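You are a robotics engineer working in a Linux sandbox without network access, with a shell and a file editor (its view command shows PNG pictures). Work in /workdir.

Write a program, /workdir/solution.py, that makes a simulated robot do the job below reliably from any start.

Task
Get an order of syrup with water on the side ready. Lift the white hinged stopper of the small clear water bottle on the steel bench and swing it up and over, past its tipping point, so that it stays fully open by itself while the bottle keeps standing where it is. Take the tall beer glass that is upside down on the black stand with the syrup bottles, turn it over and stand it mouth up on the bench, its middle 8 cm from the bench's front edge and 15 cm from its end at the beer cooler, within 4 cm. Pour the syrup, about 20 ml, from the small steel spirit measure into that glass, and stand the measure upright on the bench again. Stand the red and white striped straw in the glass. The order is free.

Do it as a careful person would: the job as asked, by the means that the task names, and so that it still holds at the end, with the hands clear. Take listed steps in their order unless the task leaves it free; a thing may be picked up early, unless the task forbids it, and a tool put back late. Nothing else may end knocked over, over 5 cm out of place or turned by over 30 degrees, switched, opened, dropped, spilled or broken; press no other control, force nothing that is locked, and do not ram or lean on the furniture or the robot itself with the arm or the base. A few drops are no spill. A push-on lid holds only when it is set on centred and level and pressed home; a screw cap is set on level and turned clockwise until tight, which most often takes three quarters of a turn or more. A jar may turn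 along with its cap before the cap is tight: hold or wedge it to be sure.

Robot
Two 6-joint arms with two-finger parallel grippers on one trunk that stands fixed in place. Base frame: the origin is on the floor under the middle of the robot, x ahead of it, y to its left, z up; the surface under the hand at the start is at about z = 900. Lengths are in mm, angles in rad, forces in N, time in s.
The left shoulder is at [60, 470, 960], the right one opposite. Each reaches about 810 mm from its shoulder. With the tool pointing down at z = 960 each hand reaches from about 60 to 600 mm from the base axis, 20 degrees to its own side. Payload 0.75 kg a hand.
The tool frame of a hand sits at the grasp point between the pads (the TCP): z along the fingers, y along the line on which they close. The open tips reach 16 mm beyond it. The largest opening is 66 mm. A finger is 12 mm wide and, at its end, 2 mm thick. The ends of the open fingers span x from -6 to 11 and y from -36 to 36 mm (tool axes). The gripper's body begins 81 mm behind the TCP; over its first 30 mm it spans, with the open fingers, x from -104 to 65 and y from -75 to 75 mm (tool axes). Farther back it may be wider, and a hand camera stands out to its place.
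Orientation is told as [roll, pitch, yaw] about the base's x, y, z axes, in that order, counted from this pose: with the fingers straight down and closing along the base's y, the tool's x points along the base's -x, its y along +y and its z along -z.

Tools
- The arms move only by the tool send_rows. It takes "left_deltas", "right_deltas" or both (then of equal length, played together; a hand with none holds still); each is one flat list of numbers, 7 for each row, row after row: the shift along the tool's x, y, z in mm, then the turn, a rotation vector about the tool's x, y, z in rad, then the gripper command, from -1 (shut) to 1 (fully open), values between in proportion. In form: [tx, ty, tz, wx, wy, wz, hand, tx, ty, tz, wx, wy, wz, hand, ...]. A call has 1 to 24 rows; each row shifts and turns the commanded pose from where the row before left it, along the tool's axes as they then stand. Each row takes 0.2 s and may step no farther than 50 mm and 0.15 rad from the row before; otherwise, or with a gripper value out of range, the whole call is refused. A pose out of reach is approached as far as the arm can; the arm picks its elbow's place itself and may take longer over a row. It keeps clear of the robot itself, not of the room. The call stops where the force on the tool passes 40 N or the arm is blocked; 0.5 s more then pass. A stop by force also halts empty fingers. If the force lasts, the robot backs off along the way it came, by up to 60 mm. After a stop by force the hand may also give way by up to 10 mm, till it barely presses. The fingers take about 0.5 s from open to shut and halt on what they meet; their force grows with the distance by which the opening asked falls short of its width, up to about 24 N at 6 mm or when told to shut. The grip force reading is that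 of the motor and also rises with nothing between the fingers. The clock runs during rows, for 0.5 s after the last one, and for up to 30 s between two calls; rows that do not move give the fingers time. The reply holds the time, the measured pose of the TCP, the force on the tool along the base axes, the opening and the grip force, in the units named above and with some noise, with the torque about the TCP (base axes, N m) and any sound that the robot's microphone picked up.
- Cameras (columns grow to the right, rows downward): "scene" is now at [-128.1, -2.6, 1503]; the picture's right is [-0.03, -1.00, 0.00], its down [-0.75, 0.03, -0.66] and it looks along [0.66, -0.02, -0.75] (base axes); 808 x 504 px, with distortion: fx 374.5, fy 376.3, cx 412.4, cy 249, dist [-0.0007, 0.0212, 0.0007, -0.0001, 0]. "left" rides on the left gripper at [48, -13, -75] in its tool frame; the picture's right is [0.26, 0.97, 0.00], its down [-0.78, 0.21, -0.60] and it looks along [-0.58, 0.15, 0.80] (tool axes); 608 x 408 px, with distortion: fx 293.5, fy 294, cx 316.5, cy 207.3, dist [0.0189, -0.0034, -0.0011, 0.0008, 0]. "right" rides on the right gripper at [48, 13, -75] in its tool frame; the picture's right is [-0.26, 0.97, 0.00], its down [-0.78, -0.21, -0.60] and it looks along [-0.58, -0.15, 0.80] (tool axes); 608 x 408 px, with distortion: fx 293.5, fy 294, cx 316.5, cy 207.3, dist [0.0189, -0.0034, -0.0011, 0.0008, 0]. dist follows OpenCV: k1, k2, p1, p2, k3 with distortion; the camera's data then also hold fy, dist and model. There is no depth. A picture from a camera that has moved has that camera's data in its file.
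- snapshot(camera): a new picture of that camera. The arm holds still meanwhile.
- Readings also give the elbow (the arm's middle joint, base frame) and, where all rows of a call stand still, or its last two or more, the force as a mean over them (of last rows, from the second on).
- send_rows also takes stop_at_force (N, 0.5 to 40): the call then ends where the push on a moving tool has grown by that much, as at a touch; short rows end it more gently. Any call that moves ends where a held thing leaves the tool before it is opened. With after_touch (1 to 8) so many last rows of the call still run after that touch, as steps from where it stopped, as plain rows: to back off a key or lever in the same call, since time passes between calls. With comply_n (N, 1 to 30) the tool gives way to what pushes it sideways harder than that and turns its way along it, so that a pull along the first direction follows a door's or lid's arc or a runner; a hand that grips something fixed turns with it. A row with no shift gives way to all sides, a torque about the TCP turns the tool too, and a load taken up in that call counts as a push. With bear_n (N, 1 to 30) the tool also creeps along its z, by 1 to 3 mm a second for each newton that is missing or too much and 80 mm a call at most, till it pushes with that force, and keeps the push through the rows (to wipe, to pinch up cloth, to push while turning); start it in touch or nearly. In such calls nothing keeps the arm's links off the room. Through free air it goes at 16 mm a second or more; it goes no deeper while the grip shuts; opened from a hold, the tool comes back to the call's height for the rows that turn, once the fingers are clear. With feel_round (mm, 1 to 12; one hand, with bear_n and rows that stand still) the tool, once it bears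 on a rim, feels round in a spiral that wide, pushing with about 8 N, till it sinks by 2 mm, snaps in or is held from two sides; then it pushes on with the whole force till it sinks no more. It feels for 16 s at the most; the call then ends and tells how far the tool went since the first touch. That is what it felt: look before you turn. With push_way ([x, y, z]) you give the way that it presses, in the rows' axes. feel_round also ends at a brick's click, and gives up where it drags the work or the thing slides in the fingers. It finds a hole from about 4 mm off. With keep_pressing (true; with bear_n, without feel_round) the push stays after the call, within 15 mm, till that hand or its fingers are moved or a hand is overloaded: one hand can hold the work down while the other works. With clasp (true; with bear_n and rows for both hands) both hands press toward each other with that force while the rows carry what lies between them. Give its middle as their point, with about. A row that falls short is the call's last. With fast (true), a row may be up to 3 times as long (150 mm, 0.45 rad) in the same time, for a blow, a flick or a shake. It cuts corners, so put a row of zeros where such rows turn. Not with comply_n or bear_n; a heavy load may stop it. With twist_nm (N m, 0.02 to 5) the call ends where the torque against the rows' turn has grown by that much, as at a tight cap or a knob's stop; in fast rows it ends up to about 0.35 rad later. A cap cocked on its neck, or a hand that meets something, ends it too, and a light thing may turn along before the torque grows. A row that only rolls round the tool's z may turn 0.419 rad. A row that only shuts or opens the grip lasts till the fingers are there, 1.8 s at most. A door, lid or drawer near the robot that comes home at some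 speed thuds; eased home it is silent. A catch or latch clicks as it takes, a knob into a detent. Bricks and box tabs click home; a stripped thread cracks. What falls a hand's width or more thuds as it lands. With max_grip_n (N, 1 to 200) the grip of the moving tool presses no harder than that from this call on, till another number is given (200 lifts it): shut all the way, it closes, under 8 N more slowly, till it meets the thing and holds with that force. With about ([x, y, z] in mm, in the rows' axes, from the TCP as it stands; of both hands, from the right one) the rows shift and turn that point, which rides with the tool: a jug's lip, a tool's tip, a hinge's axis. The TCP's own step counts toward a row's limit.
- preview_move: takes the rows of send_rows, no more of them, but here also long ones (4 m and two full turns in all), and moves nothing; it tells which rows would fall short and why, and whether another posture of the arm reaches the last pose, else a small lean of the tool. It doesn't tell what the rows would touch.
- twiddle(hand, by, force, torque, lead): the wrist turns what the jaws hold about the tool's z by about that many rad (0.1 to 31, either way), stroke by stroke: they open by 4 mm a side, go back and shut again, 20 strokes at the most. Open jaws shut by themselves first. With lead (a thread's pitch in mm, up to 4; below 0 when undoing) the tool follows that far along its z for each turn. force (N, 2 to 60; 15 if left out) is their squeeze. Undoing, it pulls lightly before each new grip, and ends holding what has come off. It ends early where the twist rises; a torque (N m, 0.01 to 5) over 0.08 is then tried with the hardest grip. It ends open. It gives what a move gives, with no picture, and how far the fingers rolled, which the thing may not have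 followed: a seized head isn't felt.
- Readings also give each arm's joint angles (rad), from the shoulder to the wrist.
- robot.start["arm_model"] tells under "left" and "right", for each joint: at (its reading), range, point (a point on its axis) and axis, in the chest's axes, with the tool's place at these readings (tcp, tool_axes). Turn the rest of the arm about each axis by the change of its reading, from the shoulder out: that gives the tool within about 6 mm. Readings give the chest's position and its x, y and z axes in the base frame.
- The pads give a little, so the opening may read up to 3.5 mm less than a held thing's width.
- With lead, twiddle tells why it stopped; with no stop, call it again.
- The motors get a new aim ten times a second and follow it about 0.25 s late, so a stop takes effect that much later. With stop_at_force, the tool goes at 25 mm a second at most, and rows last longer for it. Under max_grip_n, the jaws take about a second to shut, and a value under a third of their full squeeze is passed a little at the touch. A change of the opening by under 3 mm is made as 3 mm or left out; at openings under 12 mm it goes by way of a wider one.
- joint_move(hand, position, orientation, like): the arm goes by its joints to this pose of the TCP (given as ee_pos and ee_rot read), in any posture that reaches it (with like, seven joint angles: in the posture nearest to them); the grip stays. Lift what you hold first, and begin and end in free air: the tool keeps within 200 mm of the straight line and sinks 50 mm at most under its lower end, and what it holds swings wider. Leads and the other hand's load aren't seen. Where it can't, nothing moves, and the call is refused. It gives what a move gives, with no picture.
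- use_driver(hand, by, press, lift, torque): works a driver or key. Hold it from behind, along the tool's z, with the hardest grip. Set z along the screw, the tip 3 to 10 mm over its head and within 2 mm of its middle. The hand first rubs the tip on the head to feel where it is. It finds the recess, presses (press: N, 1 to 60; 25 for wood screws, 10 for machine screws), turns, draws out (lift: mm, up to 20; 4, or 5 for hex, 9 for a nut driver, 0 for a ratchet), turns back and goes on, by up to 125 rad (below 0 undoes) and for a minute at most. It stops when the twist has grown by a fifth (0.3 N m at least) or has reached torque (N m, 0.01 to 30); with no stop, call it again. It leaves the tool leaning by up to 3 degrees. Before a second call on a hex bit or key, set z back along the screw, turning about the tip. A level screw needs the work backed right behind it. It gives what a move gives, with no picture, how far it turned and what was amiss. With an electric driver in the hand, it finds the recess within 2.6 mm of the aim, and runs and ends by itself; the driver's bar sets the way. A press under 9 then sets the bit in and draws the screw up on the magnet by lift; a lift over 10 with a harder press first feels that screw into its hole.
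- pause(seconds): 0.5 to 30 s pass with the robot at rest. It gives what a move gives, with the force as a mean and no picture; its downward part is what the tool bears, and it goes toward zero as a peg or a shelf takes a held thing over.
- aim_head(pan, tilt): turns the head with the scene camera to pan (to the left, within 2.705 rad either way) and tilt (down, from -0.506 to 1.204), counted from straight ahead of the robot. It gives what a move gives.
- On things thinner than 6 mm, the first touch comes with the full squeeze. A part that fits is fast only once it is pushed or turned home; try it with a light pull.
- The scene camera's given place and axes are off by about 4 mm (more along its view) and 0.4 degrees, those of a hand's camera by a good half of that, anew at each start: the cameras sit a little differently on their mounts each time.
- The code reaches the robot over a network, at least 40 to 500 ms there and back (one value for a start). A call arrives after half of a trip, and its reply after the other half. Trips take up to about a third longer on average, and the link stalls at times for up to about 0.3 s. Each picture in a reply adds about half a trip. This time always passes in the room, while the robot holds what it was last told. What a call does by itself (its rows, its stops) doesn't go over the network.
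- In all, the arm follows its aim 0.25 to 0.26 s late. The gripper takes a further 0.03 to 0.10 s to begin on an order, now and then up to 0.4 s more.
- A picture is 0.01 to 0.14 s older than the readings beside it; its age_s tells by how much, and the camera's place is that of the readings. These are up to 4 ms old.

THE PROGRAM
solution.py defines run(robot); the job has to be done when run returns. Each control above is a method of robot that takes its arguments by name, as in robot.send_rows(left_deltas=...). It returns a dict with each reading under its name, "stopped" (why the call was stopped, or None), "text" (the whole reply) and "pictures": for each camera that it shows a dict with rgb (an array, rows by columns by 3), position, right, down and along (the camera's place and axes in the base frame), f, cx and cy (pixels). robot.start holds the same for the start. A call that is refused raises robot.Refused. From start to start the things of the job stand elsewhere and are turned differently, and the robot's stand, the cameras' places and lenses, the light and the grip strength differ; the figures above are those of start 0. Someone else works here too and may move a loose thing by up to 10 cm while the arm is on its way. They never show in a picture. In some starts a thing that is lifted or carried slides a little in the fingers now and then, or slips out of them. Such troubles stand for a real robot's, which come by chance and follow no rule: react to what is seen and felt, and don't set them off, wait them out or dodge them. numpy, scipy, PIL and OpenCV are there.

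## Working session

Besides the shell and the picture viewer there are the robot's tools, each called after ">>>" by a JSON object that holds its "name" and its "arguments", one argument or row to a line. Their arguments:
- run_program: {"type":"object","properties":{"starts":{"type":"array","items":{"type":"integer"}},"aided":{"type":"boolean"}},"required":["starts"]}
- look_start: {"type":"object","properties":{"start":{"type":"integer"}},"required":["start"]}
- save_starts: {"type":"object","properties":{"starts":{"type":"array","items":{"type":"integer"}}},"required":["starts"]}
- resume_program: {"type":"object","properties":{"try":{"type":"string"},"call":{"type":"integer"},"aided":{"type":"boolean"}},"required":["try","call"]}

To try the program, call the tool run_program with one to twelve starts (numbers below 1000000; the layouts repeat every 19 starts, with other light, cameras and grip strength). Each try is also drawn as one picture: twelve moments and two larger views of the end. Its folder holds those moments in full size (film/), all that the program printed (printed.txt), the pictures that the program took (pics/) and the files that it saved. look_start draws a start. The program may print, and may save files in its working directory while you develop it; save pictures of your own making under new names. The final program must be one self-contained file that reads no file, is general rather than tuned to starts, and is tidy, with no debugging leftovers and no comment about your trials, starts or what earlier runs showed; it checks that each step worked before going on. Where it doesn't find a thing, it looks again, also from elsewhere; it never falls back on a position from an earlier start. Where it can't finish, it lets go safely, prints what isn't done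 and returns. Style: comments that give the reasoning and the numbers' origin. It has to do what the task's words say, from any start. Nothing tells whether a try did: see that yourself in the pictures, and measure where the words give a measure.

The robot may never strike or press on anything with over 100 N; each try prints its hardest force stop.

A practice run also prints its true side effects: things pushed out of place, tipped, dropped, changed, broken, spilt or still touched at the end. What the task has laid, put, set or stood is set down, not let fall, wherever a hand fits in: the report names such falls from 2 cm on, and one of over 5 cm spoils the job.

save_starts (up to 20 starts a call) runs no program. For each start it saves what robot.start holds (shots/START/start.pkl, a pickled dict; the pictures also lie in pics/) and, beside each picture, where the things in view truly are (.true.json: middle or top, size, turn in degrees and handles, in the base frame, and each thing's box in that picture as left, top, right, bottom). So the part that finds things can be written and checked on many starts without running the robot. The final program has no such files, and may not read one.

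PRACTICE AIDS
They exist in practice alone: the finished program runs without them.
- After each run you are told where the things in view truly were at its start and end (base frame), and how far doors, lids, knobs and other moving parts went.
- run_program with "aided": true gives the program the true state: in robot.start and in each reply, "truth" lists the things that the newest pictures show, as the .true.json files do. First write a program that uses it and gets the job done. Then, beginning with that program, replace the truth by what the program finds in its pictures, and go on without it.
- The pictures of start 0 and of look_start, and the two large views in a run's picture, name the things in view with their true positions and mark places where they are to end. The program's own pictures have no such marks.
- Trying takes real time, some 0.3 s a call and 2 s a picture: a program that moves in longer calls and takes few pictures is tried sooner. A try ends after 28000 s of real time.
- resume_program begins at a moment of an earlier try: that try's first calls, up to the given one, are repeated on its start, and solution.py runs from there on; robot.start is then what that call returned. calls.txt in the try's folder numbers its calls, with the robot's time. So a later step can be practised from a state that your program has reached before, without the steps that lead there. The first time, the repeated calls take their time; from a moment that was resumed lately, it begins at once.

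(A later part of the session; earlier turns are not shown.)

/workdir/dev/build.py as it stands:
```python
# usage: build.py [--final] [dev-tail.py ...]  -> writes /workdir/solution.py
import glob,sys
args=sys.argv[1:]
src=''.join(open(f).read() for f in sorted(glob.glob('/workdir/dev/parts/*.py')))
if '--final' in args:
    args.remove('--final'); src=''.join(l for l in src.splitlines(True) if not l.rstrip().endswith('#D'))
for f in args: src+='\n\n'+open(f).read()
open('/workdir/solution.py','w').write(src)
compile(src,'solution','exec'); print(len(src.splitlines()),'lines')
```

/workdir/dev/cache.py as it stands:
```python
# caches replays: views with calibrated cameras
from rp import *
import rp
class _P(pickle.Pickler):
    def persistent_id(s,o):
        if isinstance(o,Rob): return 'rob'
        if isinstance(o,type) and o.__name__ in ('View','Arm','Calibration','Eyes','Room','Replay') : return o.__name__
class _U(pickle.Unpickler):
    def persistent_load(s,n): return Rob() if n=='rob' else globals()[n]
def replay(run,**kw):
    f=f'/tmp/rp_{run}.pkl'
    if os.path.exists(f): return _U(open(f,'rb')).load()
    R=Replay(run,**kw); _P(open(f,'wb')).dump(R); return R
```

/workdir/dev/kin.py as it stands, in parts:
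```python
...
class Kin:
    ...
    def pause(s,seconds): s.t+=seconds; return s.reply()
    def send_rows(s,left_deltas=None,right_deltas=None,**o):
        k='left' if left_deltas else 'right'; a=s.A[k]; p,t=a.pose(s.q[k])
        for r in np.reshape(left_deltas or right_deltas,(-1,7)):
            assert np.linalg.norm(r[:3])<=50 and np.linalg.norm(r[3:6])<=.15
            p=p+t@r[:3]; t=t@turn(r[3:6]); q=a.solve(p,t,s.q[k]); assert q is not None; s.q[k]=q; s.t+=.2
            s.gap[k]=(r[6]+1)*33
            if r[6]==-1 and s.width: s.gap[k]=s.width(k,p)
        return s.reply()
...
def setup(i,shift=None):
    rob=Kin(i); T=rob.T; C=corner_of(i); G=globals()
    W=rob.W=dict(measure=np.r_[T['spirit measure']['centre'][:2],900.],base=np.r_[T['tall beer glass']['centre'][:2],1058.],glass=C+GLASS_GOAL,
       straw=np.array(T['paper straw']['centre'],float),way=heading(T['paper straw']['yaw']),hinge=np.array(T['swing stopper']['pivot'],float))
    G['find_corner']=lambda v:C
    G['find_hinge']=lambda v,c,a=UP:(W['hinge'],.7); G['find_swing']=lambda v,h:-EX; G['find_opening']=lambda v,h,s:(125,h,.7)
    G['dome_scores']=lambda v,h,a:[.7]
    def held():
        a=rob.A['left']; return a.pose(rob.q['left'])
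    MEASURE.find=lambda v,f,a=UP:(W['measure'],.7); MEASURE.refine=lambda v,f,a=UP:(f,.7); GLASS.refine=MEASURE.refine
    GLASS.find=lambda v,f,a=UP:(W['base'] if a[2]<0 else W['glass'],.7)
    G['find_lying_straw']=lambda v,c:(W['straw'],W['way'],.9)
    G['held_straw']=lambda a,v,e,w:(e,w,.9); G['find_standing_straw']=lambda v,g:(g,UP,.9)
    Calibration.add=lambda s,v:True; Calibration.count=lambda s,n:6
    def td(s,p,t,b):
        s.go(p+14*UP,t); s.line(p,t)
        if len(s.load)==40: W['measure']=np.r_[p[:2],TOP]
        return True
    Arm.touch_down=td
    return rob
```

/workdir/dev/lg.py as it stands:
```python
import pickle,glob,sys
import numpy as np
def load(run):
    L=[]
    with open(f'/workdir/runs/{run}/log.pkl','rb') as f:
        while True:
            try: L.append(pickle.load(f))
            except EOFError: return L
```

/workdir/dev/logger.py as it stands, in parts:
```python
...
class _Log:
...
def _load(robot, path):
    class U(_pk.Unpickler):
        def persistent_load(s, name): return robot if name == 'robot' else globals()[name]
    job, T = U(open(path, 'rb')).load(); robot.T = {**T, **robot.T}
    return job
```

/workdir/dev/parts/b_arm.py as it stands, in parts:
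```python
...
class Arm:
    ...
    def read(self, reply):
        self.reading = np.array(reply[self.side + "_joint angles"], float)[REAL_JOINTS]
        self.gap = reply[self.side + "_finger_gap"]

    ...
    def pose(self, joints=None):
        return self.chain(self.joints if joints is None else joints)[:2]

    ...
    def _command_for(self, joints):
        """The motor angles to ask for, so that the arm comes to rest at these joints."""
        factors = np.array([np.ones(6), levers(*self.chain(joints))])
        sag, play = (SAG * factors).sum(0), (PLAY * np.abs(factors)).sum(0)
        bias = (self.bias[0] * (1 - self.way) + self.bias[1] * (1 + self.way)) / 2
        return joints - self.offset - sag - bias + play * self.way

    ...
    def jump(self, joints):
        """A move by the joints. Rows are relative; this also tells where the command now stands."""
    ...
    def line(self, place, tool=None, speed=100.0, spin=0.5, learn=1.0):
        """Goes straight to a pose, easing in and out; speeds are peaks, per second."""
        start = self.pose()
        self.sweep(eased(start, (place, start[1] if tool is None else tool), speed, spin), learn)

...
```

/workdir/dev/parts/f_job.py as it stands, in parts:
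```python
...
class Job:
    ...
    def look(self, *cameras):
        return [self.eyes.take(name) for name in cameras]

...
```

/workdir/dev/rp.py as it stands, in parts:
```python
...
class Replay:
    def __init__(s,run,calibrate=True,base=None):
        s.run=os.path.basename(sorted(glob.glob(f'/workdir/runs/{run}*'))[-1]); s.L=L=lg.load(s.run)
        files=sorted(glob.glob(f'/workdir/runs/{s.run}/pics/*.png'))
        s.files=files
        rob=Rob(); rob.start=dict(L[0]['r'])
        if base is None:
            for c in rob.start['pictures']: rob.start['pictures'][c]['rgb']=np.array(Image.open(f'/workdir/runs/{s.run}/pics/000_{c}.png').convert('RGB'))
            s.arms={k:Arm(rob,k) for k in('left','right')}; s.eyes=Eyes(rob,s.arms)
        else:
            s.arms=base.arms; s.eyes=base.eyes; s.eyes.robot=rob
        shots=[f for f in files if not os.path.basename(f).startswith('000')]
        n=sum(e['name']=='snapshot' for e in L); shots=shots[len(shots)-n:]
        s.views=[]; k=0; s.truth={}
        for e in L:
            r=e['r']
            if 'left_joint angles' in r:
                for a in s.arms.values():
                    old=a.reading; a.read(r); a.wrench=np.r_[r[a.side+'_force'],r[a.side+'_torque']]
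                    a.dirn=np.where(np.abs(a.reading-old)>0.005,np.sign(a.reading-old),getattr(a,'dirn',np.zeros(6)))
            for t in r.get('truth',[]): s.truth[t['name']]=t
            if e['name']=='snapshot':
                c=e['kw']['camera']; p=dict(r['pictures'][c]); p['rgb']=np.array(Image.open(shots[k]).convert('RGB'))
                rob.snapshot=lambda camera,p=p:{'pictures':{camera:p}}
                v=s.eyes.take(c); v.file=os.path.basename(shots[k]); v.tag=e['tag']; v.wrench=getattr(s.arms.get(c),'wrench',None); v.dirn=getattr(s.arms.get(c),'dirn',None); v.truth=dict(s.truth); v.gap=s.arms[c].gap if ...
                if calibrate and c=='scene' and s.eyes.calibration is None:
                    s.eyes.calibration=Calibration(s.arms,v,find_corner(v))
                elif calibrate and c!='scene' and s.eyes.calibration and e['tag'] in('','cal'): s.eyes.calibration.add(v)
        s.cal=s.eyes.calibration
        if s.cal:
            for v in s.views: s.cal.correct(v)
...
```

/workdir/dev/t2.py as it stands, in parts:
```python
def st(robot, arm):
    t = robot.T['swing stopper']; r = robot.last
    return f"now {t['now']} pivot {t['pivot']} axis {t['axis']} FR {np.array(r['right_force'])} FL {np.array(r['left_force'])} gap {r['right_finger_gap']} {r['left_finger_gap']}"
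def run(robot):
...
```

View /workdir/pics/a.png

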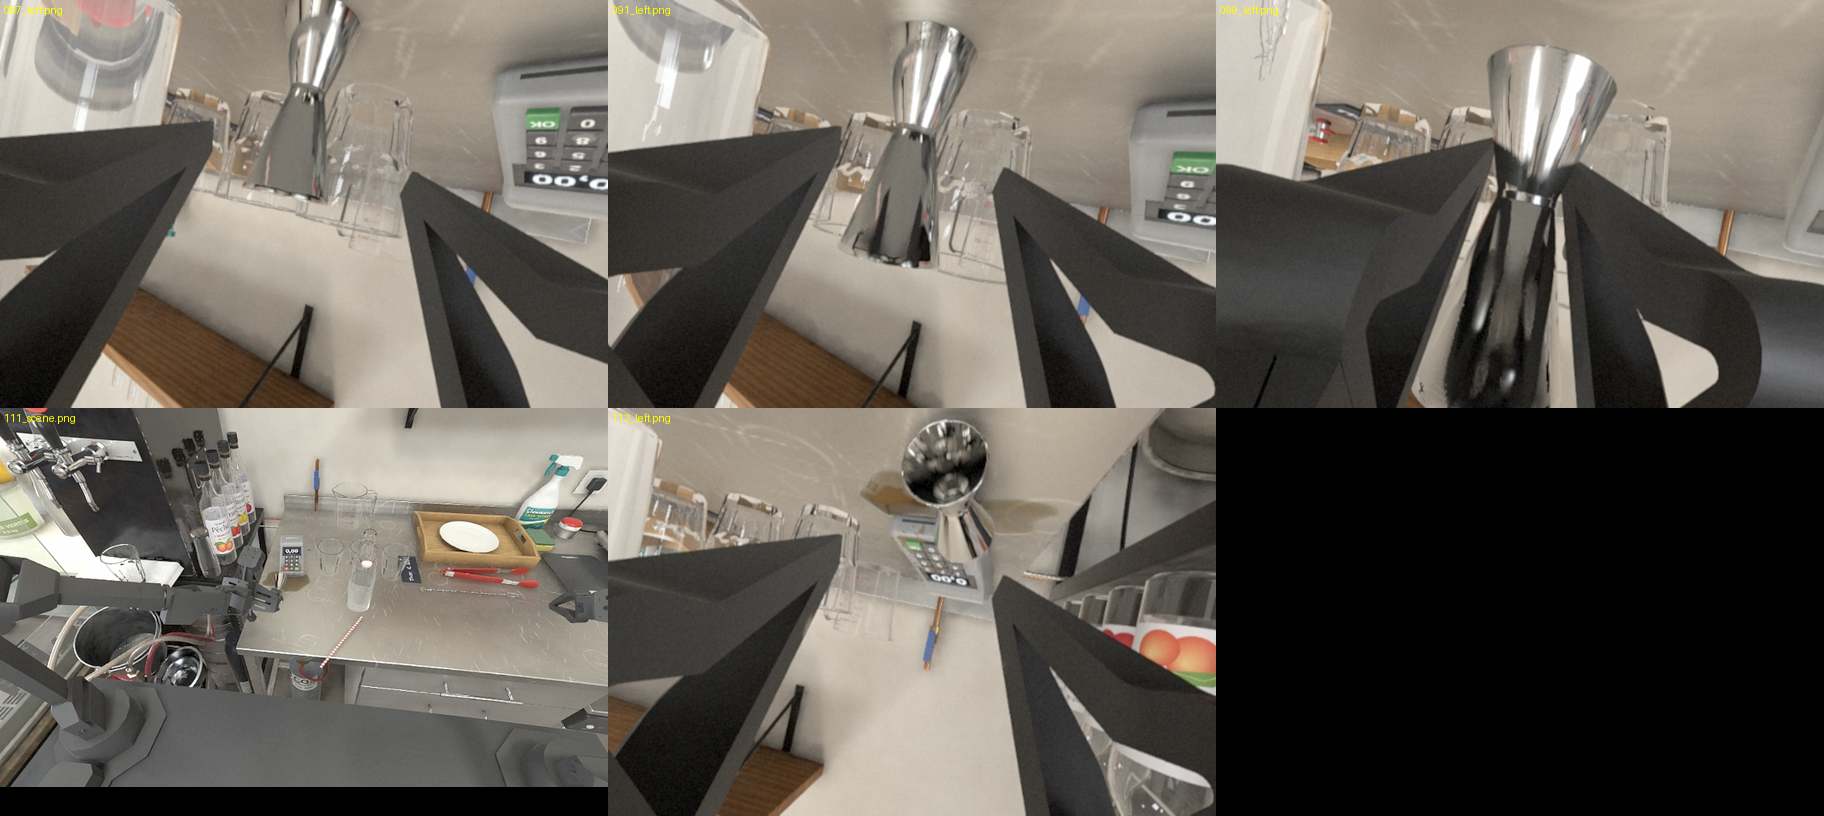

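```bash
cd /workdir/dev; cat > h1.py <<'E'
from ov import *
np.set_printoptions(precision=2,suppress=True,linewidth=200)
R=replay('017_start0')
arm=R.arms['left']
n=0
for e in R.L[1:]:
    n+=1
    if 70<=n<=108:
        r=e['r']
        if 'left_joint angles' in r:
            arm.read(r); p,t=arm.pose()
            print(n,e['name'],len(e['kw'].get('left_deltas',[]))//7,p,'yaw %.1f down %.1f roll %.1f'%(np.degrees(np.arctan2(t[1,2],t[0,2])),-np.degrees(np.arcsin(t[2,2])),np.degrees(np.arcsin(t[2,1]))),r['left_finger_gap'],r['left_grasp_force'],r['left_force'],r['left_torque'],r['stopped'])
        else: print(n,e['name'],e['kw'],[ (t['centre'],t.get('tilt')) for t in r.get('truth',[]) if t['name']=='spirit measure'])
E
python3 h1.py | grep -v match
```

```text
70 send_rows 2 [473.14  45.35 966.74] yaw -39.7 down 35.9 roll -0.2 54.0 0.1 [4.3, -6.7, 4.0] [0.25, 0.23, 0.2] None
71 snapshot {'camera': 'left'} [([501.0, 23.0, 944.0], 0)]
72 send_rows 11 [500.71  21.16 937.85] yaw -39.7 down 36.2 roll 0.9 54.0 0.1 [-12.6, 13.1, 2.7] [0.25, 0.1, 0.11] None
73 send_rows 2 [503.15  19.41 943.2 ] yaw -40.0 down 35.9 roll 0.1 54.0 0.1 [-13.8, 14.9, 0.9] [-0.2, -0.24, -0.15] None
74 send_rows 2 [502.76  19.07 940.41] yaw -40.2 down 35.9 roll -1.4 54.0 0.0 [2.5, -2.5, 4.5] [-0.05, 0.02, 0.01] None
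75 send_rows 2 [501.9   20.   938.26] yaw -40.2 down 36.2 roll -0.1 54.0 0.0 [6.9, -10.1, -3.1] [-0.12, -0.12, -0.09] None
76 send_rows 4 [502.21  21.29 937.11] yaw -39.8 down 36.2 roll 0.1 24.6 23.4 [10.5, -10.9, 0.7] [0.19, 0.2, 0.14] None
77 send_rows 5 [503.01  23.16 959.35] yaw -39.1 down 36.2 roll 0.4 24.6 24.3 [-1.3, 1.9, -10.7] [-0.25, -0.2, -0.12] None
78 snapshot {'camera': 'left'} [([502.0, 26.0, 966.0], 1)]
79 send_rows 14 [447.52 149.95 962.12] yaw -20.2 down 36.0 roll -0.1 22.5 24.2 [12.1, -11.3, -4.9] [-0.28, 0.14, -0.21] None
80 send_rows 2 [445.95 152.03 950.98] yaw -19.8 down 36.1 roll 0.2 22.5 23.7 [2.2, -1.6, 4.4] [-0.1, 0.06, -0.07] None
81 send_rows 2 [446.23 151.25 950.97] yaw -19.9 down 35.9 roll 0.0 22.5 23.6 [-7.3, 8.3, 4.1] [-0.06, 0.08, 0.0] None
82 send_rows 2 [445.53 151.08 949.23] yaw -19.9 down 36.4 roll 0.5 21.8 24.2 [-10.1, 9.5, 2.9] [0.22, -0.15, 0.21] None
83 send_rows 3 [447.82 150.6  944.42] yaw -20.1 down 35.7 roll 0.1 19.3 24.2 [2.4, -1.3, 7.8] [-0.17, 0.14, -0.23] None
84 send_rows 7 [449.11 150.94 943.1 ] yaw -20.2 down 34.8 roll 0.0 18.7 23.7 [-1.3, -0.9, 15.7] [0.26, -0.07, 0.38] None
85 send_rows 2 [448.18 151.61 943.02] yaw -19.9 down 35.9 roll 0.2 18.7 24.2 [-0.2, 1.2, -7.6] [0.05, -0.07, 0.0] None
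86 send_rows 3 [447.55 150.72 944.05] yaw -20.0 down 36.0 roll -0.3 53.5 0.0 [1.0, 0.4, -6.7] [-0.03, -0.02, -0.08] None
87 send_rows 12 [390.75 172.66 985.4 ] yaw -19.5 down 36.4 roll -0.3 53.5 0.0 [9.6, -10.1, -2.3] [-0.19, 0.02, -0.3] None
88 snapshot {'camera': 'scene'} [([471.0, 166.0, 920.0], 89)]
89 snapshot {'camera': 'left'} [([471.0, 166.0, 920.0], 89)]
90 send_rows 16 [ 485.59  328.31 1082.37] yaw 49.6 down 34.5 roll -0.1 53.5 0.1 [-9.5, 8.2, -3.7] [-0.07, -0.21, -0.31] None
91 snapshot {'camera': 'left'} [([471.0, 166.0, 920.0], 89)]
92 send_rows 3 [ 481.1   321.42 1099.15] yaw 47.1 down 41.4 roll -5.0 53.5 0.0 [-2.0, 0.8, -9.1] [-0.05, -0.27, -0.22] None
93 send_rows 17 [ 454.73  309.98 1054.63] yaw 15.7 down -8.9 roll -13.5 53.5 0.0 [11.0, -7.9, -4.6] [0.01, 0.08, 0.08] None
94 send_rows 4 [456.07 363.87 992.42] yaw 19.8 down -3.9 roll 0.1 53.5 0.0 [3.9, -3.1, 6.9] [-0.14, 0.31, -0.23] None
95 send_rows 1 [456.15 365.6  992.01] yaw 20.0 down -3.9 roll 0.3 59.6 0.0 [2.2, -4.3, 3.6] [0.01, -0.21, 0.22] None
96 send_rows 3 [483.29 375.48 996.35] yaw 20.3 down -4.1 roll -0.3 59.6 0.0 [-10.8, 5.4, 3.4] [0.06, -0.27, 0.25] None
97 send_rows 2 [484.07 374.21 996.56] yaw 20.0 down -4.1 roll -0.1 59.6 0.1 [-7.9, 3.1, 3.2] [0.05, -0.25, 0.27] None
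98 send_rows 2 [484.4  374.4  995.61] yaw 20.1 down -3.9 roll -0.0 59.6 0.1 [0.1, 1.1, 2.9] [0.12, -0.27, 0.05] None
99 snapshot {'camera': 'left'} [([471.0, 166.0, 920.0], 89)]
100 send_rows 9 [ 519.64  391.5  1000.51] yaw 19.9 down -3.9 roll 0.5 59.6 0.0 [-11.5, 2.9, 2.8] [0.12, -0.23, 0.25] None
101 send_rows 8 [ 543.17  392.64 1003.  ] yaw 19.1 down -3.9 roll -0.3 59.0 0.1 [-16.7, -1.4, 2.6] [0.03, -0.27, 0.58] None
102 send_rows 4 [ 544.79  398.88 1002.45] yaw 19.8 down -3.9 roll -0.3 46.4 24.1 [-9.0, 1.0, 2.3] [0.04, -0.3, 0.28] None
103 send_rows 4 [ 545.18  398.95 1012.33] yaw 19.5 down -2.8 roll -0.4 46.4 24.1 [-2.9, -6.3, -20.3] [-0.09, -0.6, 0.47] None
104 send_rows 11 [ 440.4   367.75 1024.2 ] yaw 20.5 down -4.3 roll 0.6 46.4 23.9 [11.8, -7.8, -9.7] [-0.12, 0.26, -0.33] None
105 snapshot {'camera': 'left'} [([471.0, 166.0, 920.0], 89)]
106 send_rows 20 [ 251.04  204.05 1069.65] yaw 10.1 down 0.2 roll -0.1 46.4 23.8 [2.8, 3.5, -12.0] [-0.12, 0.12, -0.43] None
107 send_rows 24 [ 252.21  207.83 1068.5 ] yaw 10.6 down 0.2 roll 42.0 46.4 24.9 [-1.5, -14.6, -4.8] [0.02, 0.03, 0.22] None
108 send_rows 11 [ 253.55  209.71 1069.52] yaw 10.8 down 0.1 roll -0.1 46.4 24.0 [0.5, -9.9, -4.8] [-0.11, 0.33, -0.17] None
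```

```bash
cd /workdir/dev; cat > h2.py <<'E'
import lg,sys,numpy as np
for run in sys.argv[1:]:
    L=lg.load(run); print(run)
    for side in('left','right'):
        cur=[]
        for n,e in enumerate(L):
            r=e['r']
            if side+'_finger_gap' in r:
                if r[side+'_grasp_force']>3 and r[side+'_finger_gap']>2: cur.append((n,r[side+'_finger_gap']))
                elif cur:
                    print('  ',side,e['tag'],cur[0][0],'-',cur[-1][0],' '.join('%.1f'%g for _,g in cur)); cur=[]
            elif cur and 'truth' in r:
                for t in r['truth']:
                    if t['name']=='spirit measure' and side=='left' and cur[0][1]<30: print('        ',n,t['centre'],t['tilt'],t.get('foot_top_z'))
E
python3 h2.py 017_start0 017_start3 017_start9 017_start18; grep -n "measure\|touch\|tilt " /workdir/runs/017_start{3,9,18}/printed.txt | cut -c1-250
```

```text
017_start0
   left stopper 47 - 51 44.7 44.7 44.7 44.7 43.3
         78 [502.0, 26.0, 966.0] 1 [922.0, 1010.0]
   left glass 76 - 85 24.6 24.6 22.5 22.5 22.5 21.8 19.3 18.7 18.7
   left glass 102 - 117 46.4 46.4 46.4 46.4 46.4 46.4 46.4 46.4 46.4 46.4 46.4 46.4 46.4 46.4
017_start3
   left stopper 44 - 49 45.0 45.0 45.0 45.0 45.0 44.3
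   left glass 71 - 87 47.7 47.7 47.7 47.7 47.7 47.7 47.4 46.8 46.8 46.8 46.8 46.8 46.8 46.8 46.5
         114 [535.0, 260.0, 968.0] 0 [924.0, 1012.0]
         117 [393.0, 214.0, 1117.0] 0 [1073.0, 1161.0]
         118 [392.0, 214.0, 1117.0] 0 [1073.0, 1161.0]
         120 [395.0, 233.0, 1099.0] 30 [1049.0, 1149.0]
         121 [395.0, 233.0, 1099.0] 30 [1050.0, 1149.0]
         123 [395.0, 239.0, 1079.0] 50 [1033.0, 1125.0]
         124 [395.0, 238.0, 1079.0] 50 [1033.0, 1125.0]
         126 [395.0, 241.0, 1083.0] 69 [1045.0, 1120.0]
         127 [395.0, 241.0, 1083.0] 69 [1045.0, 1120.0]
         129 [394.0, 223.0, 1115.0] 115 [1075.0, 1155.0]
         130 [394.0, 223.0, 1115.0] 115 [1076.0, 1155.0]
   left syrup 112 - 139 22.6 22.6 22.6 22.6 22.6 22.6 22.3 22.3 22.3 22.3 22.3 20.5 20.5 20.5 20.5 20.5 20.1
   right straw 170 - 183 5.0 5.0 5.0 5.0 5.0 5.0 5.0 5.0
017_start9
   left stopper 50 - 58 44.6 44.6 44.6 44.6 44.6 44.6 44.6 44.6 44.3
         86 [463.0, 66.0, 969.0] 1 [925.0, 1014.0]
   left glass 84 - 93 21.8 21.8 21.8 21.8 21.8 21.8 21.8 21.6 21.6
   left glass 110 - 125 46.8 46.8 46.8 46.8 46.8 46.8 46.8 46.8 46.8 46.8 46.8 46.8 46.8 46.8
         151 [495.0, 207.0, 968.0] 0 [924.0, 1012.0]
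         154 [416.0, 161.0, 1123.0] 0 [1078.0, 1167.0]
         155 [416.0, 161.0, 1123.0] 0 [1078.0, 1167.0]
         157 [427.0, 172.0, 1101.0] 30 [1048.0, 1154.0]
         158 [427.0, 172.0, 1101.0] 30 [1048.0, 1154.0]
         160 [433.0, 176.0, 1084.0] 50 [1033.0, 1136.0]
         161 [433.0, 176.0, 1084.0] 50 [1033.0, 1136.0]
         163 [432.0, 175.0, 1088.0] 70 [1044.0, 1131.0]
         164 [432.0, 175.0, 1088.0] 70 [1044.0, 1131.0]
         166 [416.0, 161.0, 1116.0] 115 [1070.0, 1162.0]
         167 [416.0, 161.0, 1116.0] 115 [1070.0, 1162.0]
   left syrup 149 - 179 23.8 23.8 23.8 23.8 23.8 23.6 23.6 23.6 23.6 23.4 23.4 23.4 23.4 23.4 23.4 23.4 23.4 23.4 23.2 23.2
   right straw 206 - 221 5.0 5.0 5.0 5.0 4.9 4.9 4.9 4.9 4.9 5.0
017_start18
   left stopper 45 - 49 43.8 43.8 43.8 43.8 43.0
   left glass 76 - 88 46.9 46.9 46.9 46.9 46.9 46.9 46.9 46.9 46.9 46.9 46.9
         117 [593.0, 154.0, 969.0] 0 [925.0, 1013.0]
         123 [442.0, 165.0, 1122.0] 0 [1078.0, 1166.0]
         124 [442.0, 165.0, 1122.0] 0 [1078.0, 1166.0]
         126 [444.0, 184.0, 1103.0] 30 [1050.0, 1156.0]
         127 [444.0, 184.0, 1103.0] 30 [1050.0, 1156.0]
         129 [444.0, 189.0, 1083.0] 50 [1032.0, 1134.0]
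         130 [444.0, 189.0, 1083.0] 50 [1032.0, 1134.0]
         132 [442.0, 188.0, 1086.0] 70 [1043.0, 1129.0]
         133 [442.0, 188.0, 1086.0] 70 [1043.0, 1129.0]
         135 [441.0, 170.0, 1116.0] 115 [1071.0, 1162.0]
         136 [441.0, 170.0, 1116.0] 115 [1071.0, 1162.0]
   left syrup 115 - 145 21.4 21.4 21.4 21.4 21.4 21.4 21.4 21.4 21.3 21.1 21.1 21.1 21.1 21.1 21.1 21.1 21.1 21.1 21.1 21.1
   right straw 173 - 187 5.0 5.0 5.0 5.0 5.0 5.0 5.0 5.0 5.0
/workdir/runs/017_start3/printed.txt:36:   measure merit 22.68596415640161
/workdir/runs/017_start3/printed.txt:48:   touch 4.0 4.47 [-0.14 -0.64  0.47] [-0.3, 2.6, 6.8]
/workdir/runs/017_start3/printed.txt:56:   plan take the measure merit 22.7
/workdir/runs/017_start3/printed.txt:58:   measure [-0.4  0.8  0. ] 0.46 (array([543.75, 255.89, 898.75]), np.float64(0.45867201319061907))
/workdir/runs/017_start3/printed.txt:59:   measure near [ 0.2  -0.88 -0.78] 0.47
/workdir/runs/017_start3/printed.txt:60:   measure gap 22.6 [-0.28  0.35  1.08] {'name': 'spirit measure', 'centre': [535.0, 260.0, 944.0], 'size': [44.0, 42.0, 88.0], 'yaw': -91.0, 'tilt': 0, 'foot_top_z': [900.0, 988.0]}
/workdir/runs/017_start3/printed.txt:64:   tilt 30 [ 0.11 -0.35  2.96] {'name': 'spirit measure', 'centre': [395.0, 233.0, 1099.0], 'size': [44.0, 42.0, 88.0], 'yaw': -91.0, 'tilt': 30, 'foot_top_z': [1050.0, 1149.0]}
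/workdir/runs/017_start3/printed.txt:65:   tilt 50 [-0.5  -1.55 -0.09] {'name': 'spirit measure', 'centre': [395.0, 238.0, 1079.0], 'size': [44.0, 42.0, 88.0], 'yaw': -89.0, 'tilt': 50, 'foot_top_z': [1033.0, 1125.0]}
/workdir/runs/017_start3/printed.txt:66:   tilt 70 [-0.45 -1.53  0.22] {'name': 'spirit measure', 'centre': [395.0, 241.0, 1083.0], 'size': [44.0, 42.0, 88.0], 'yaw': -85.0, 'tilt': 69, 'foot_top_z': [1045.0, 1120.0]}
/workdir/runs/017_start3/printed.txt:67:   tilt 115 [-0.01 -2.68 -0.79] {'name': 'spirit measure', 'centre': [394.0, 223.0, 1115.0], 'size': [44.0, 42.0, 88.0], 'yaw': 77.0, 'tilt': 115, 'foot_top_z': [1076.0, 1155.0]}
/workdir/runs/017_start3/printed.txt:68:   touch 4.0 8.35 [ 1.79 -0.6   4.35] [0.5, 1.3, 9.4]
/workdir/runs/017_start3/printed.txt:69:   measure put [ -4.14   4.85 -36.81] 0.45 {'name': 'spirit measure', 'centre': [532.0, 265.0, 944.0], 'size': [44.0, 42.0, 88.0], 'yaw': -95.0, 'tilt': 0, 'foot_top_z': [900.0, 988.0]}
/workdir/runs/017_start3/printed.txt:82:   touch 4.0 2.92 [ 0.03 -0.32 -1.08] [3.5, 6.0, 8.5]
/workdir/runs/017_start3/printed.txt:83:   touch 8.0 7.02 [ 0.45  0.14 -0.98] [2.2, 7.0, 13.4]
/workdir/runs/017_start9/printed.txt:36:   measure merit 0
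/workdir/runs/017_start9/printed.txt:37:   plan a free place for the measure merit 30.0
/workdir/runs/017_start9/printed.txt:38:   plan take the measure merit 30.0
/workdir/runs/017_start9/printed.txt:40:   measure [0.  0.4 0. ] 0.66 (array([455.21,  67.91, 898.28]), np.float64(0.6289613473737419))
/workdir/runs/017_start9/printed.txt:41:   measure near [-0.38 -4.33 -2.59] 0.59
/workdir/runs/017_start9/printed.txt:42:   measure gap 21.8 [-0.98  1.44 -1.33] {'name': 'spirit measure', 'centre': [464.0, 65.0, 944.0], 'size': [44.0, 42.0, 88.0], 'yaw': 157.0, 'tilt': 1, 'foot_top_z': [900.0, 989.0]}
/workdir/runs/017_start9/printed.txt:43:   plan put the measure aside merit 29.3
/workdir/runs/017_start9/printed.txt:44:   touch 4.0 0.51 [ 0.19 -1.63 -3.49] [3.6, -0.2, 6.1]
/workdir/runs/017_start9/printed.txt:45:   touch 8.0 5.1 [ 1.29 -1.99 -2.9 ] [2.2, 1.0, 10.7]
/workdir/runs/017_start9/printed.txt:46:   measure put [  0.49   2.67 -39.57] 0.57 {'name': 'spirit measure', 'centre': [497.0, 205.0, 944.0], 'size': [44.0, 42.0, 88.0], 'yaw': 177.0, 'tilt': 0, 'foot_top_z': [900.0, 988.0]}
/workdir/runs/017_start9/printed.txt:58:   touch 4.0 5.74 [ 0.36 -0.26  1.74] [-3.5, 8.1, 7.7]
/workdir/runs/017_start9/printed.txt:66:   plan take the measure merit 30.0
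/workdir/runs/017_start9/printed.txt:68:   measure [-0.3 -0.4  0. ] 0.54 (array([489.07, 205.55, 897.12]), np.float64(0.5766236690123162))
/workdir/runs/017_start9/printed.txt:69:   measure near [-0.15 -4.27 -3.07] 0.56
/workdir/runs/017_start9/printed.txt:70:   measure gap 23.8 [ 2.42 -1.16  0.46] {'name': 'spirit measure', 'centre': [496.0, 205.0, 944.0], 'size': [44.0, 42.0, 88.0], 'yaw': 177.0, 'tilt': 0, 'foot_top_z': [900.0, 988.0]}
/workdir/runs/017_start9/printed.txt:74:   tilt 30 [-1.6  -0.52  0.32] {'name': 'spirit measure', 'centre': [427.0, 172.0, 1101.0], 'size': [44.0, 42.0, 88.0], 'yaw': 173.0, 'tilt': 30, 'foot_top_z': [1048.0, 1154.0]}
/workdir/runs/017_start9/printed.txt:75:   tilt 50 [0.19 0.2  0.6 ] {'name': 'spirit measure', 'centre': [433.0, 176.0, 1084.0], 'size': [44.0, 42.0, 88.0], 'yaw': 165.0, 'tilt': 50, 'foot_top_z': [1033.0, 1136.0]}
/workdir/runs/017_start9/printed.txt:76:   tilt 70 [ 0.04 -0.72  0.79] {'name': 'spirit measure', 'centre': [432.0, 175.0, 1088.0], 'size': [44.0, 42.0, 88.0], 'yaw': 153.0, 'tilt': 70, 'foot_top_z': [1044.0, 1131.0]}
/workdir/runs/017_start9/printed.txt:77:   tilt 115 [-1.04 -0.64 -1.85] {'name': 'spirit measure', 'centre': [416.0, 161.0, 1116.0], 'size': [44.0, 42.0, 88.0], 'yaw': 114.0, 'tilt': 115, 'foot_top_z': [1070.0, 1162.0]}
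/workdir/runs/017_start9/printed.txt:78:   touch 4.0 4.58 [2.04 0.1  0.58] [3.5, 1.0, 9.5]
/workdir/runs/017_start9/printed.txt:79:   measure put [  0.92   3.32 -32.71] 0.5 {'name': 'spirit measure', 'centre': [497.0, 205.0, 944.0], 'size': [44.0, 42.0, 88.0], 'yaw': 177.0, 'tilt': 0, 'foot_top_z': [900.0, 988.0]}
/workdir/runs/017_start9/printed.txt:92:   touch 4.0 3.93 [ 0.25 -0.72 -0.07] [-0.2, 0.4, 19.1]
/workdir/runs/017_start18/printed.txt:36:   measure merit 17.487791838739213
/workdir/runs/017_start18/printed.txt:48:   touch 4.0 5.18 [-0.06 -0.82  1.18] [-6.1, 11.2, 7.4]
/workdir/runs/017_start18/printed.txt:56:   plan take the measure merit 17.5
/workdir/runs/017_start18/printed.txt:58:   measure [ 0.8 -1.5  0. ] 0.37 (array([593.11, 155.28, 896.33]), np.float64(0.5860326532948718))
/workdir/runs/017_start18/printed.txt:59:   measure near [ 2.68  0.34 -3.62] 0.6
/workdir/runs/017_start18/printed.txt:60:   measure gap 21.4 [-2.03  0.93 -0.59] {'name': 'spirit measure', 'centre': [593.0, 154.0, 944.0], 'size': [44.0, 42.0, 88.0], 'yaw': -39.0, 'tilt': 0, 'foot_top_z': [900.0, 988.0]}
/workdir/runs/017_start18/printed.txt:64:   tilt 30 [0.05 0.21 2.54] {'name': 'spirit measure', 'centre': [444.0, 184.0, 1103.0], 'size': [44.0, 42.0, 88.0], 'yaw': -35.0, 'tilt': 30, 'foot_top_z': [1050.0, 1156.0]}
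/workdir/runs/017_start18/printed.txt:65:   tilt 50 [ 0.27  0.06 -0.18] {'name': 'spirit measure', 'centre': [444.0, 189.0, 1083.0], 'size': [44.0, 42.0, 88.0], 'yaw': -28.0, 'tilt': 50, 'foot_top_z': [1032.0, 1134.0]}
/workdir/runs/017_start18/printed.txt:66:   tilt 70 [-2.03 -1.07 -0.05] {'name': 'spirit measure', 'centre': [442.0, 188.0, 1086.0], 'size': [44.0, 42.0, 88.0], 'yaw': -17.0, 'tilt': 70, 'foot_top_z': [1043.0, 1129.0]}
/workdir/runs/017_start18/printed.txt:67:   tilt 115 [-0.72 -1.6  -0.36] {'name': 'spirit measure', 'centre': [441.0, 170.0, 1116.0], 'size': [44.0, 42.0, 88.0], 'yaw': 12.0, 'tilt': 115, 'foot_top_z': [1071.0, 1162.0]}
/workdir/runs/017_start18/printed.txt:68:   touch 4.0 4.34 [ 1.77 -0.66  0.34] [6.9, -1.6, 6.2]
/workdir/runs/017_start18/printed.txt:69:   measure put [ -3.45   2.9  -36.37] 0.32 {'name': 'spirit measure', 'centre': [594.0, 154.0, 944.0], 'size': [44.0, 42.0, 88.0], 'yaw': -40.0, 'tilt': 0, 'foot_top_z': [900.0, 988.0]}
/workdir/runs/017_start18/printed.txt:82:   touch 4.0 1.82 [-0.06 -0.4  -2.18] [2.0, 1.0, 6.0]
/workdir/runs/017_start18/printed.txt:83:   touch 8.0 -0.19 [-0.56  0.13 -8.19] [2.1, 2.5, 4.5]
```

```bash
cd /workdir/dev; ls /workdir/runs/017_start0/*.pkl /workdir/runs/017_start3/*.pkl; cat > h3.py <<'E'
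from ov import *
np.set_printoptions(precision=2,suppress=True,linewidth=200)
run,a,b,name=sys.argv[1],int(sys.argv[2]),int(sys.argv[3]),sys.argv[4]
R=replay(run)
arm=R.arms[sys.argv[5] if len(sys.argv)>5 else 'left']; s=arm.side
n=0
for e in R.L[1:]:
    n+=1
    r=e['r']
    if 'left_joint angles' in r: arm.read(r)
    if a<=n<=b:
        p,t=arm.pose()
        if 'left_joint angles' in r:
            print(n,r['time_s'],e['name'],len(e['kw'].get(s+'_deltas',[]))//7,p,'yaw %.1f down %.1f roll %.1f'%(np.degrees(np.arctan2(t[1,2],t[0,2])),-np.degrees(np.arcsin(t[2,2])),np.degrees(np.arcsin(t[2,1]))),r[s+'_finger_gap'],r[s+'_grasp_force'],r[s+'_force'],r['stopped'])
        else: print(n,e['name'],e['kw'],[ (x['centre'],x.get('tilt'),'in tool',t.T@(x['centre']-p)) for x in r.get('truth',[]) if x['name']==name])
E
python3 h3.py 017_start3 68 90 'tall beer glass' | grep -v match; python3 h3.py 017_start3 110 142 'spirit measure' | grep -v match
```

```text
/workdir/runs/017_start0/log.pkl
/workdir/runs/017_start0/state_121.pkl
/workdir/runs/017_start0/state_30.pkl
/workdir/runs/017_start0/state_62.pkl
/workdir/runs/017_start3/log.pkl
/workdir/runs/017_start3/state_114.pkl
/workdir/runs/017_start3/state_153.pkl
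/workdir/runs/017_start3/state_173.pkl
/workdir/runs/017_start3/state_192.pkl
/workdir/runs/017_start3/state_30.pkl
/workdir/runs/017_start3/state_60.pkl
/workdir/runs/017_start3/state_91.pkl
68 snapshot {'camera': 'left'} [([588.0, 501.0, 979.0], 180, 'in tool', array([20.09, 10.59, 59.1 ]))]
69 182.5 send_rows 9 [577.58 482.58 997.67] yaw 34.9 down -3.8 roll 0.1 60.1 0.1 [-13.2, 2.1, 3.4] None
70 184.9 send_rows 8 [595.95 494.08 997.79] yaw 34.5 down -3.8 roll 0.1 59.8 0.0 [-14.5, 0.1, 3.8] None
71 186.6 send_rows 4 [597.1  497.24 998.44] yaw 34.8 down -3.9 roll -0.1 47.7 22.4 [-7.4, -0.2, 3.6] None
72 188.2 send_rows 4 [ 597.8   498.94 1012.14] yaw 35.1 down -3.7 roll 0.5 47.7 22.8 [-2.5, 0.1, -11.6] None
73 191.1 send_rows 11 [ 506.19  434.35 1017.63] yaw 35.1 down -4.0 roll -0.1 47.7 22.8 [12.4, -4.8, -9.7] None
74 snapshot {'camera': 'left'} [([499.0, 440.0, 997.0], 180, 'in tool', array([20.37,  8.81, -4.07]))]
75 196.1 send_rows 19 [ 307.89  304.16 1070.01] yaw 10.2 down -0.2 roll 0.1 47.7 23.0 [6.7, -11.9, -4.9] None
76 201.8 send_rows 24 [ 306.86  304.82 1069.82] yaw 10.1 down 0.1 roll 42.4 47.7 22.7 [-1.4, 0.6, -5.9] None
77 204.7 send_rows 11 [ 307.11  303.58 1069.56] yaw 9.9 down 0.3 roll 0.4 47.7 23.1 [-0.8, 6.4, -5.1] None
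78 207.9 send_rows 12 [ 399.48  185.02 1003.62] yaw 0.5 down 3.9 roll 0.2 47.4 22.7 [-6.6, 9.7, 2.2] None
79 snapshot {'camera': 'left'} [([395.0, 189.0, 1023.0], 0, 'in tool', array([19.04, -3.97, -5.76]))]
80 210.2 send_rows 5 [399.72 185.32 973.46] yaw 0.4 down 3.9 roll 0.1 46.8 20.5 [0.9, -2.1, 3.4] None
81 211.3 send_rows 2 [397.27 182.07 970.66] yaw -0.1 down 3.8 roll -0.2 46.8 20.6 [-1.4, 6.7, 4.1] None
82 212.4 send_rows 2 [397.2  181.56 971.04] yaw -0.3 down 4.0 roll -0.4 46.8 20.5 [2.0, -8.7, -12.8] None
83 213.7 send_rows 2 [399.11 183.48 973.85] yaw -0.1 down 4.0 roll 0.6 46.8 21.0 [2.6, -8.4, -10.0] None
84 214.8 send_rows 2 [398.6  183.33 973.88] yaw -0.0 down 3.8 roll 0.0 46.8 20.4 [0.3, 5.6, 3.2] None
85 216.4 send_rows 4 [398.61 182.75 965.34] yaw -0.0 down 3.7 roll 0.0 46.8 20.5 [1.0, 0.6, 4.7] None
86 218.4 send_rows 6 [398.15 182.43 958.97] yaw 0.0 down 3.3 roll -0.1 46.8 21.0 [-0.3, 2.6, 6.8] None
87 219.5 send_rows 2 [398.08 182.58 958.54] yaw 0.0 down 3.6 roll 0.1 46.5 20.7 [5.1, -10.3, -10.4] None
88 221.0 send_rows 3 [398.01 182.56 960.23] yaw 0.0 down 3.7 roll 0.5 65.7 0.1 [2.2, -5.4, -6.1] None
89 224.2 send_rows 12 [308.13 181.91 966.46] yaw 0.1 down 3.8 roll 0.4 65.7 0.0 [4.5, -10.6, -8.5] None
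90 snapshot {'camera': 'left'} [([392.0, 186.0, 979.0], 0, 'in tool', array([18.04, -3.84, 82.87]))]
110 snapshot {'camera': 'left'} [([535.0, 261.0, 944.0], 0, 'in tool', array([ 1.7 , -2.33, 41.89]))]
111 257.0 send_rows 12 [542.83 256.11 937.28] yaw -50.0 down 35.7 roll 0.2 53.6 0.0 [-13.4, 3.9, 2.2] None
112 258.8 send_rows 4 [543.25 256.04 936.83] yaw -50.0 down 35.7 roll -0.1 22.6 22.9 [-11.8, 1.4, 0.7] None
113 260.6 send_rows 5 [543.33 255.34 960.41] yaw -50.1 down 35.6 roll -0.2 22.6 22.7 [0.1, -1.2, -9.7] None
114 snapshot {'camera': 'left'} [([535.0, 260.0, 968.0], 0, 'in tool', array([ -0.96,  -3.4 , -11.67]))]
115 265.5 send_rows 17 [ 542.66  255.83 1111.9 ] yaw -49.9 down 35.8 roll -0.4 22.6 23.7 [1.0, 0.0, -8.6] None
116 269.1 send_rows 14 [ 400.93  210.44 1110.26] yaw -50.0 down 35.9 roll -0.1 22.6 23.4 [13.4, -6.3, 4.0] None
117 snapshot {'camera': 'scene'} [([393.0, 214.0, 1117.0], 0, 'in tool', array([ -0.87,  -3.79, -10.29]))]
118 snapshot {'camera': 'left'} [([392.0, 214.0, 1117.0], 0, 'in tool', array([ -0.49,  -4.56, -10.81]))]
119 273.0 send_rows 12 [ 403.36  232.43 1093.32] yaw -25.1 down 51.9 roll 20.7 22.6 23.5 [-7.1, 7.9, -6.3] None
120 snapshot {'camera': 'scene'} [([395.0, 233.0, 1099.0], 30, 'in tool', array([ 0.43, -4.  , -9.29]))]
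121 snapshot {'camera': 'left'} [([395.0, 233.0, 1099.0], 30, 'in tool', array([ 0.43, -4.  , -9.29]))]
122 276.1 send_rows 8 [ 403.72  240.36 1074.33] yaw 3.2 down 54.6 roll 32.9 22.6 22.9 [-8.3, 8.7, -6.8] None
123 snapshot {'camera': 'scene'} [([395.0, 239.0, 1079.0], 50, 'in tool', array([ 0.75, -4.47, -8.9 ]))]
124 snapshot {'camera': 'left'} [([395.0, 238.0, 1079.0], 50, 'in tool', array([-0.17, -4.87, -8.93]))]
125 279.2 send_rows 8 [ 403.97  243.66 1079.65] yaw 26.6 down 48.1 roll 41.4 22.3 23.3 [-6.8, 11.6, -7.0] None
126 snapshot {'camera': 'scene'} [([395.0, 241.0, 1083.0], 69, 'in tool', array([ 0.95, -4.81, -8.65]))]
127 snapshot {'camera': 'left'} [([395.0, 241.0, 1083.0], 69, 'in tool', array([ 0.95, -4.81, -8.65]))]
128 283.5 send_rows 14 [ 402.88  225.89 1117.84] yaw 48.2 down 15.8 roll 40.1 22.3 22.5 [-6.1, 14.9, -4.7] None
129 snapshot {'camera': 'scene'} [([394.0, 223.0, 1115.0], 115, 'in tool', array([-0.52, -6.8 , -6.98]))]
130 snapshot {'camera': 'left'} [([394.0, 223.0, 1115.0], 115, 'in tool', array([-0.52, -6.8 , -6.98]))]
131 288.1 pause 0 [ 403.33  225.33 1118.13] yaw 48.2 down 15.8 roll 40.2 22.3 23.1 [-4.1, 11.0, -1.7] None
132 293.7 send_rows 24 [ 402.09  221.51 1114.95] yaw -41.9 down 44.0 roll 9.2 22.3 23.1 [11.5, -8.8, 4.9] None
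133 295.7 send_rows 6 [ 400.67  210.92 1111.02] yaw -49.6 down 36.1 roll 0.8 22.3 23.7 [11.1, -8.0, 4.5] None
134 298.9 send_rows 12 [ 543.25  256.95 1112.14] yaw -50.2 down 35.8 roll 0.0 20.5 23.0 [-15.8, 1.6, -6.0] None
135 302.6 send_rows 15 [543.45 255.84 962.47] yaw -50.0 down 35.6 roll -0.3 20.5 23.0 [3.4, 0.5, 5.5] None
136 303.8 send_rows 2 [543.64 256.09 950.65] yaw -50.0 down 35.8 roll -0.2 20.5 23.1 [1.9, -0.5, 5.8] None
137 305.2 send_rows 3 [542.99 256.48 943.36] yaw -49.9 down 35.8 roll 0.1 20.5 22.6 [3.0, 0.1, 5.5] None
138 307.2 send_rows 6 [545.04 255.44 941.18] yaw -49.7 down 34.9 roll 0.2 20.5 23.3 [0.5, 1.3, 9.4] None
139 308.3 send_rows 2 [544.17 255.97 940.82] yaw -49.7 down 35.3 roll -0.1 20.1 23.1 [5.4, -2.0, -2.4] None
140 309.9 send_rows 3 [543.06 256.69 939.55] yaw -49.8 down 35.9 roll 0.5 54.2 0.0 [-0.1, -1.7, -3.6] None
141 313.1 send_rows 12 [503.94 303.1  982.48] yaw -49.6 down 35.9 roll 1.0 54.2 0.1 [14.1, -4.2, -4.7] None
142 snapshot {'camera': 'scene'} [([532.0, 265.0, 944.0], 0, 'in tool', array([ 3.39, -3.44, 60.79]))]
```

```bash
cd /workdir/dev; cat >> logger.py <<'E'
def _resume(robot, calls, path):
    robot = _Log(robot, calls); job = _load(robot, '/workdir/runs/' + path); robot.tag = 'resumed'
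    r = robot.pause(seconds=0.5)
    for arm in job.arms.values():
        arm.read(r); arm.command = arm._command_for(arm.joints)
    return job
E
cat > t4.py <<'E'
def run(robot):
    job = _resume(robot, 79, '017_start0/state_62.pkl'); robot = job.robot
    arm = job.left; arm.grip = -1.0
    def show():
        job.look('left', 'scene'); p, t = arm.pose(); m = robot.T['spirit measure']
        print(robot.calls, arm.gap, p, m, t.T @ (m['centre'] - p), flush=True)
    show()
    arm.jump(arm.joints + [0, -0.05, 0, 0, 0, 0])
    p, t = arm.pose()
    for k in range(6):
        arm.line(p + [-40 * (k % 2 == 0), 60 * (k % 2 == 0), 20], t, 60)
        show()
E
python3 build.py logger.py t4.py
```

```text
1539 lines
```

>>> {"name": "resume_program", "arguments": {
  "try": "017_start0",
  "call": 79,
  "aided": true
}}

```text
start 0: the program ran to its end; ended at 242 s after 22 calls; force stops 0; side effects: jigger is still touched; picture: runs/018_start0/film.png
truly, at the start (base frame, mm): swing stopper middle [448.0, -70.0, 1143.0], turned to 0.0 degrees (shut 0.0, open 125.0); tall beer glass middle [538.0, 401.0, 979.0], turned 75.0 degrees; steel work bench top [620.0, -510.0, 900.0], turned -90.0 degrees; spirit measure middle [501.0, 23.0, 944.0], turned -48.0 degrees; paper straw middle [313.0, -32.0, 903.0], turned -31.0 degrees; black steel stand middle [733.0, 570.0, 450.0], turned -90.0 degrees; water flow lever middle [435.0, 513.0, 1274.0], turned to 80.0 degrees (shut 0.0, open 90.0); faceted tumbler middle [396.0, 551.0, 1021.0], turned -80.0 degrees; paper towel middle [419.0, 588.0, 971.0], its own corners [[346.0, 725.0, 973.0], [346.0, 469.0, 947.0], [492.0, 462.0, 950.0], [492.0, 725.0, 974.0]], 96% lying open; drip tray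 grid middle [419.0, 601.0, 970.0], turned -90.0 degrees; syrup bottle cap middle [616.0, 381.0, 1206.0], turned -48.0 degrees; bar spoon middle [535.0, -410.0, 904.0], turned -90.0 degrees; peach syrup bottle middle [616.0, 381.0, 1058.0], turned -48.0 degrees; braided beer hose middle [402.0, 462.0, 768.0]; tongs middle [625.0, -486.0, 915.0], turned -90.0 degrees; bucket bail middle [356.0, 595.0, 771.0], turned to -0.0 degrees (shut 0.0, open 170.0)
truly, at the end (base frame, mm): swing stopper middle [421.0, -71.0, 1088.0], turned to 125.0 degrees (shut 0.0, open 125.0); tall beer glass middle [538.0, 401.0, 979.0], turned 75.0 degrees; steel work bench top [620.0, -510.0, 900.0], turned -90.0 degrees; spirit measure middle [441.0, 155.0, 994.0], turned -23.0 degrees; paper straw middle [313.0, -32.0, 903.0], turned -31.0 degrees; black steel stand middle [733.0, 570.0, 450.0], turned -90.0 degrees; card reader cancel key middle [555.0, 156.0, 925.0], slid to -0.0 (shut 0.0, open 2.0); card reader zero key middle [557.0, 140.0, 925.0], slid to -0.0 (shut 0.0, open 2.0); card reader enter key middle [559.0, 123.0, 925.0], slid to -0.0 (shut 0.0, open 2.0); card reader eight key middle [573.0, 142.0, 928.0], slid to -0.0 (shut 0.0, open 2.0); card reader nine key middle [576.0, 126.0, 928.0], slid to -0.0 (shut 0.0, open 2.0); card reader four key middle [587.0, 161.0, 931.0], slid to -0.0 (shut 0.0, open 2.0); card reader five key middle [589.0, 144.0, 931.0], slid to -0.0 (shut 0.0, open 2.0); card reader six key middle [592.0, 128.0, 931.0], slid to -0.0 (shut 0.0, open 2.0); card reader one key middle [603.0, 163.0, 934.0], slid to -0.0 (shut 0.0, open 2.0); card reader two key middle [605.0, 147.0, 934.0], slid to -0.0 (shut 0.0, open 2.0)
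truly, parts that move: swing stopper turns from 0 (shut) to 125 (open) degrees: 0 at the start, 0 to 125 on the way, 125 at the end; water flow lever turns from 0 (shut) to 90 (open) degrees: 80 at the start, 80 to 80 on the way, 80 at the end; bucket bail turns from 0 (shut) to 170 (open) degrees: -0 at the start, -0 to -0 on the way, -0 at the end; card reader cancel key slides from 0 (shut) to 2 (open) mm: -0 at the start, -0 to -0 on the way, -0 at the end; top drawer slides from 0 (shut) to 475 (open) mm: 0 at the start, 0 to 0 on the way, 0 at the end; card reader zero key slides from 0 (shut) to 2 (open) mm: -0 at the start, -0 to -0 on the way, -0 at the end; card reader enter key slides from 0 (shut) to 2 (open) mm: -0 at the start, -0 to -0 on the way, -0 at the end; card reader seven key slides from 0 (shut) to 2 (open) mm: -0 at the start, -0 to -0 on the way, -0 at the end
82 22.5 [446.37 150.66 960.84] {'name': 'spirit measure', 'centre': [441.0, 154.0, 958.0], 'size': [44.0, 42.0, 88.0], 'yaw': -24.0, 'tilt': 18, 'foot_top_z': [910.0, 1007.0]} [ 5.94  1.29 -3.33]
86 22.5 [407.74 210.71 994.48] {'name': 'spirit measure', 'centre': [402.0, 214.0, 992.0], 'size': [44.0, 42.0, 88.0], 'yaw': -23.0, 'tilt': 16, 'foot_top_z': [943.0, 1041.0]} [ 5.69  1.3  -3.98]
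89 22.5 [447.29 149.99 997.4 ] {'name': 'spirit measure', 'centre': [442.0, 154.0, 995.0], 'size': [44.0, 42.0, 88.0], 'yaw': -24.0, 'tilt': 16, 'foot_top_z': [946.0, 1044.0]} [ 5.51  2.02 -3.93]
92 22.5 [406.58 212.12 995.07] {'name': 'spirit measure', 'centre': [400.0, 215.0, 993.0], 'size': [44.0, 42.0, 88.0], 'yaw': -23.0, 'tilt': 17, 'foot_top_z': [944.0, 1042.0]} [ 5.76  0.52 -4.74]
95 22.5 [446.09 151.19 995.9 ] {'name': 'spirit measure', 'centre': [441.0, 155.0, 993.0], 'size': [44.0, 42.0, 88.0], 'yaw': -24.0, 'tilt': 17, 'foot_top_z': [944.0, 1042.0]} [ 5.81  1.88 -3.39]
98 22.5 [407.42 209.75 995.35] {'name': 'spirit measure', 'centre': [401.0, 213.0, 993.0], 'size': [44.0, 42.0, 88.0], 'yaw': -23.0, 'tilt': 17, 'foot_top_z': [944.0, 1042.0]} [ 5.97  0.95 -4.56]
101 22.5 [446.43 151.96 996.5 ] {'name': 'spirit measure', 'centre': [441.0, 155.0, 994.0], 'size': [44.0, 42.0, 88.0], 'yaw': -23.0, 'tilt': 17, 'foot_top_z': [945.0, 1043.0]} [ 5.53  1.06 -3.63]
```

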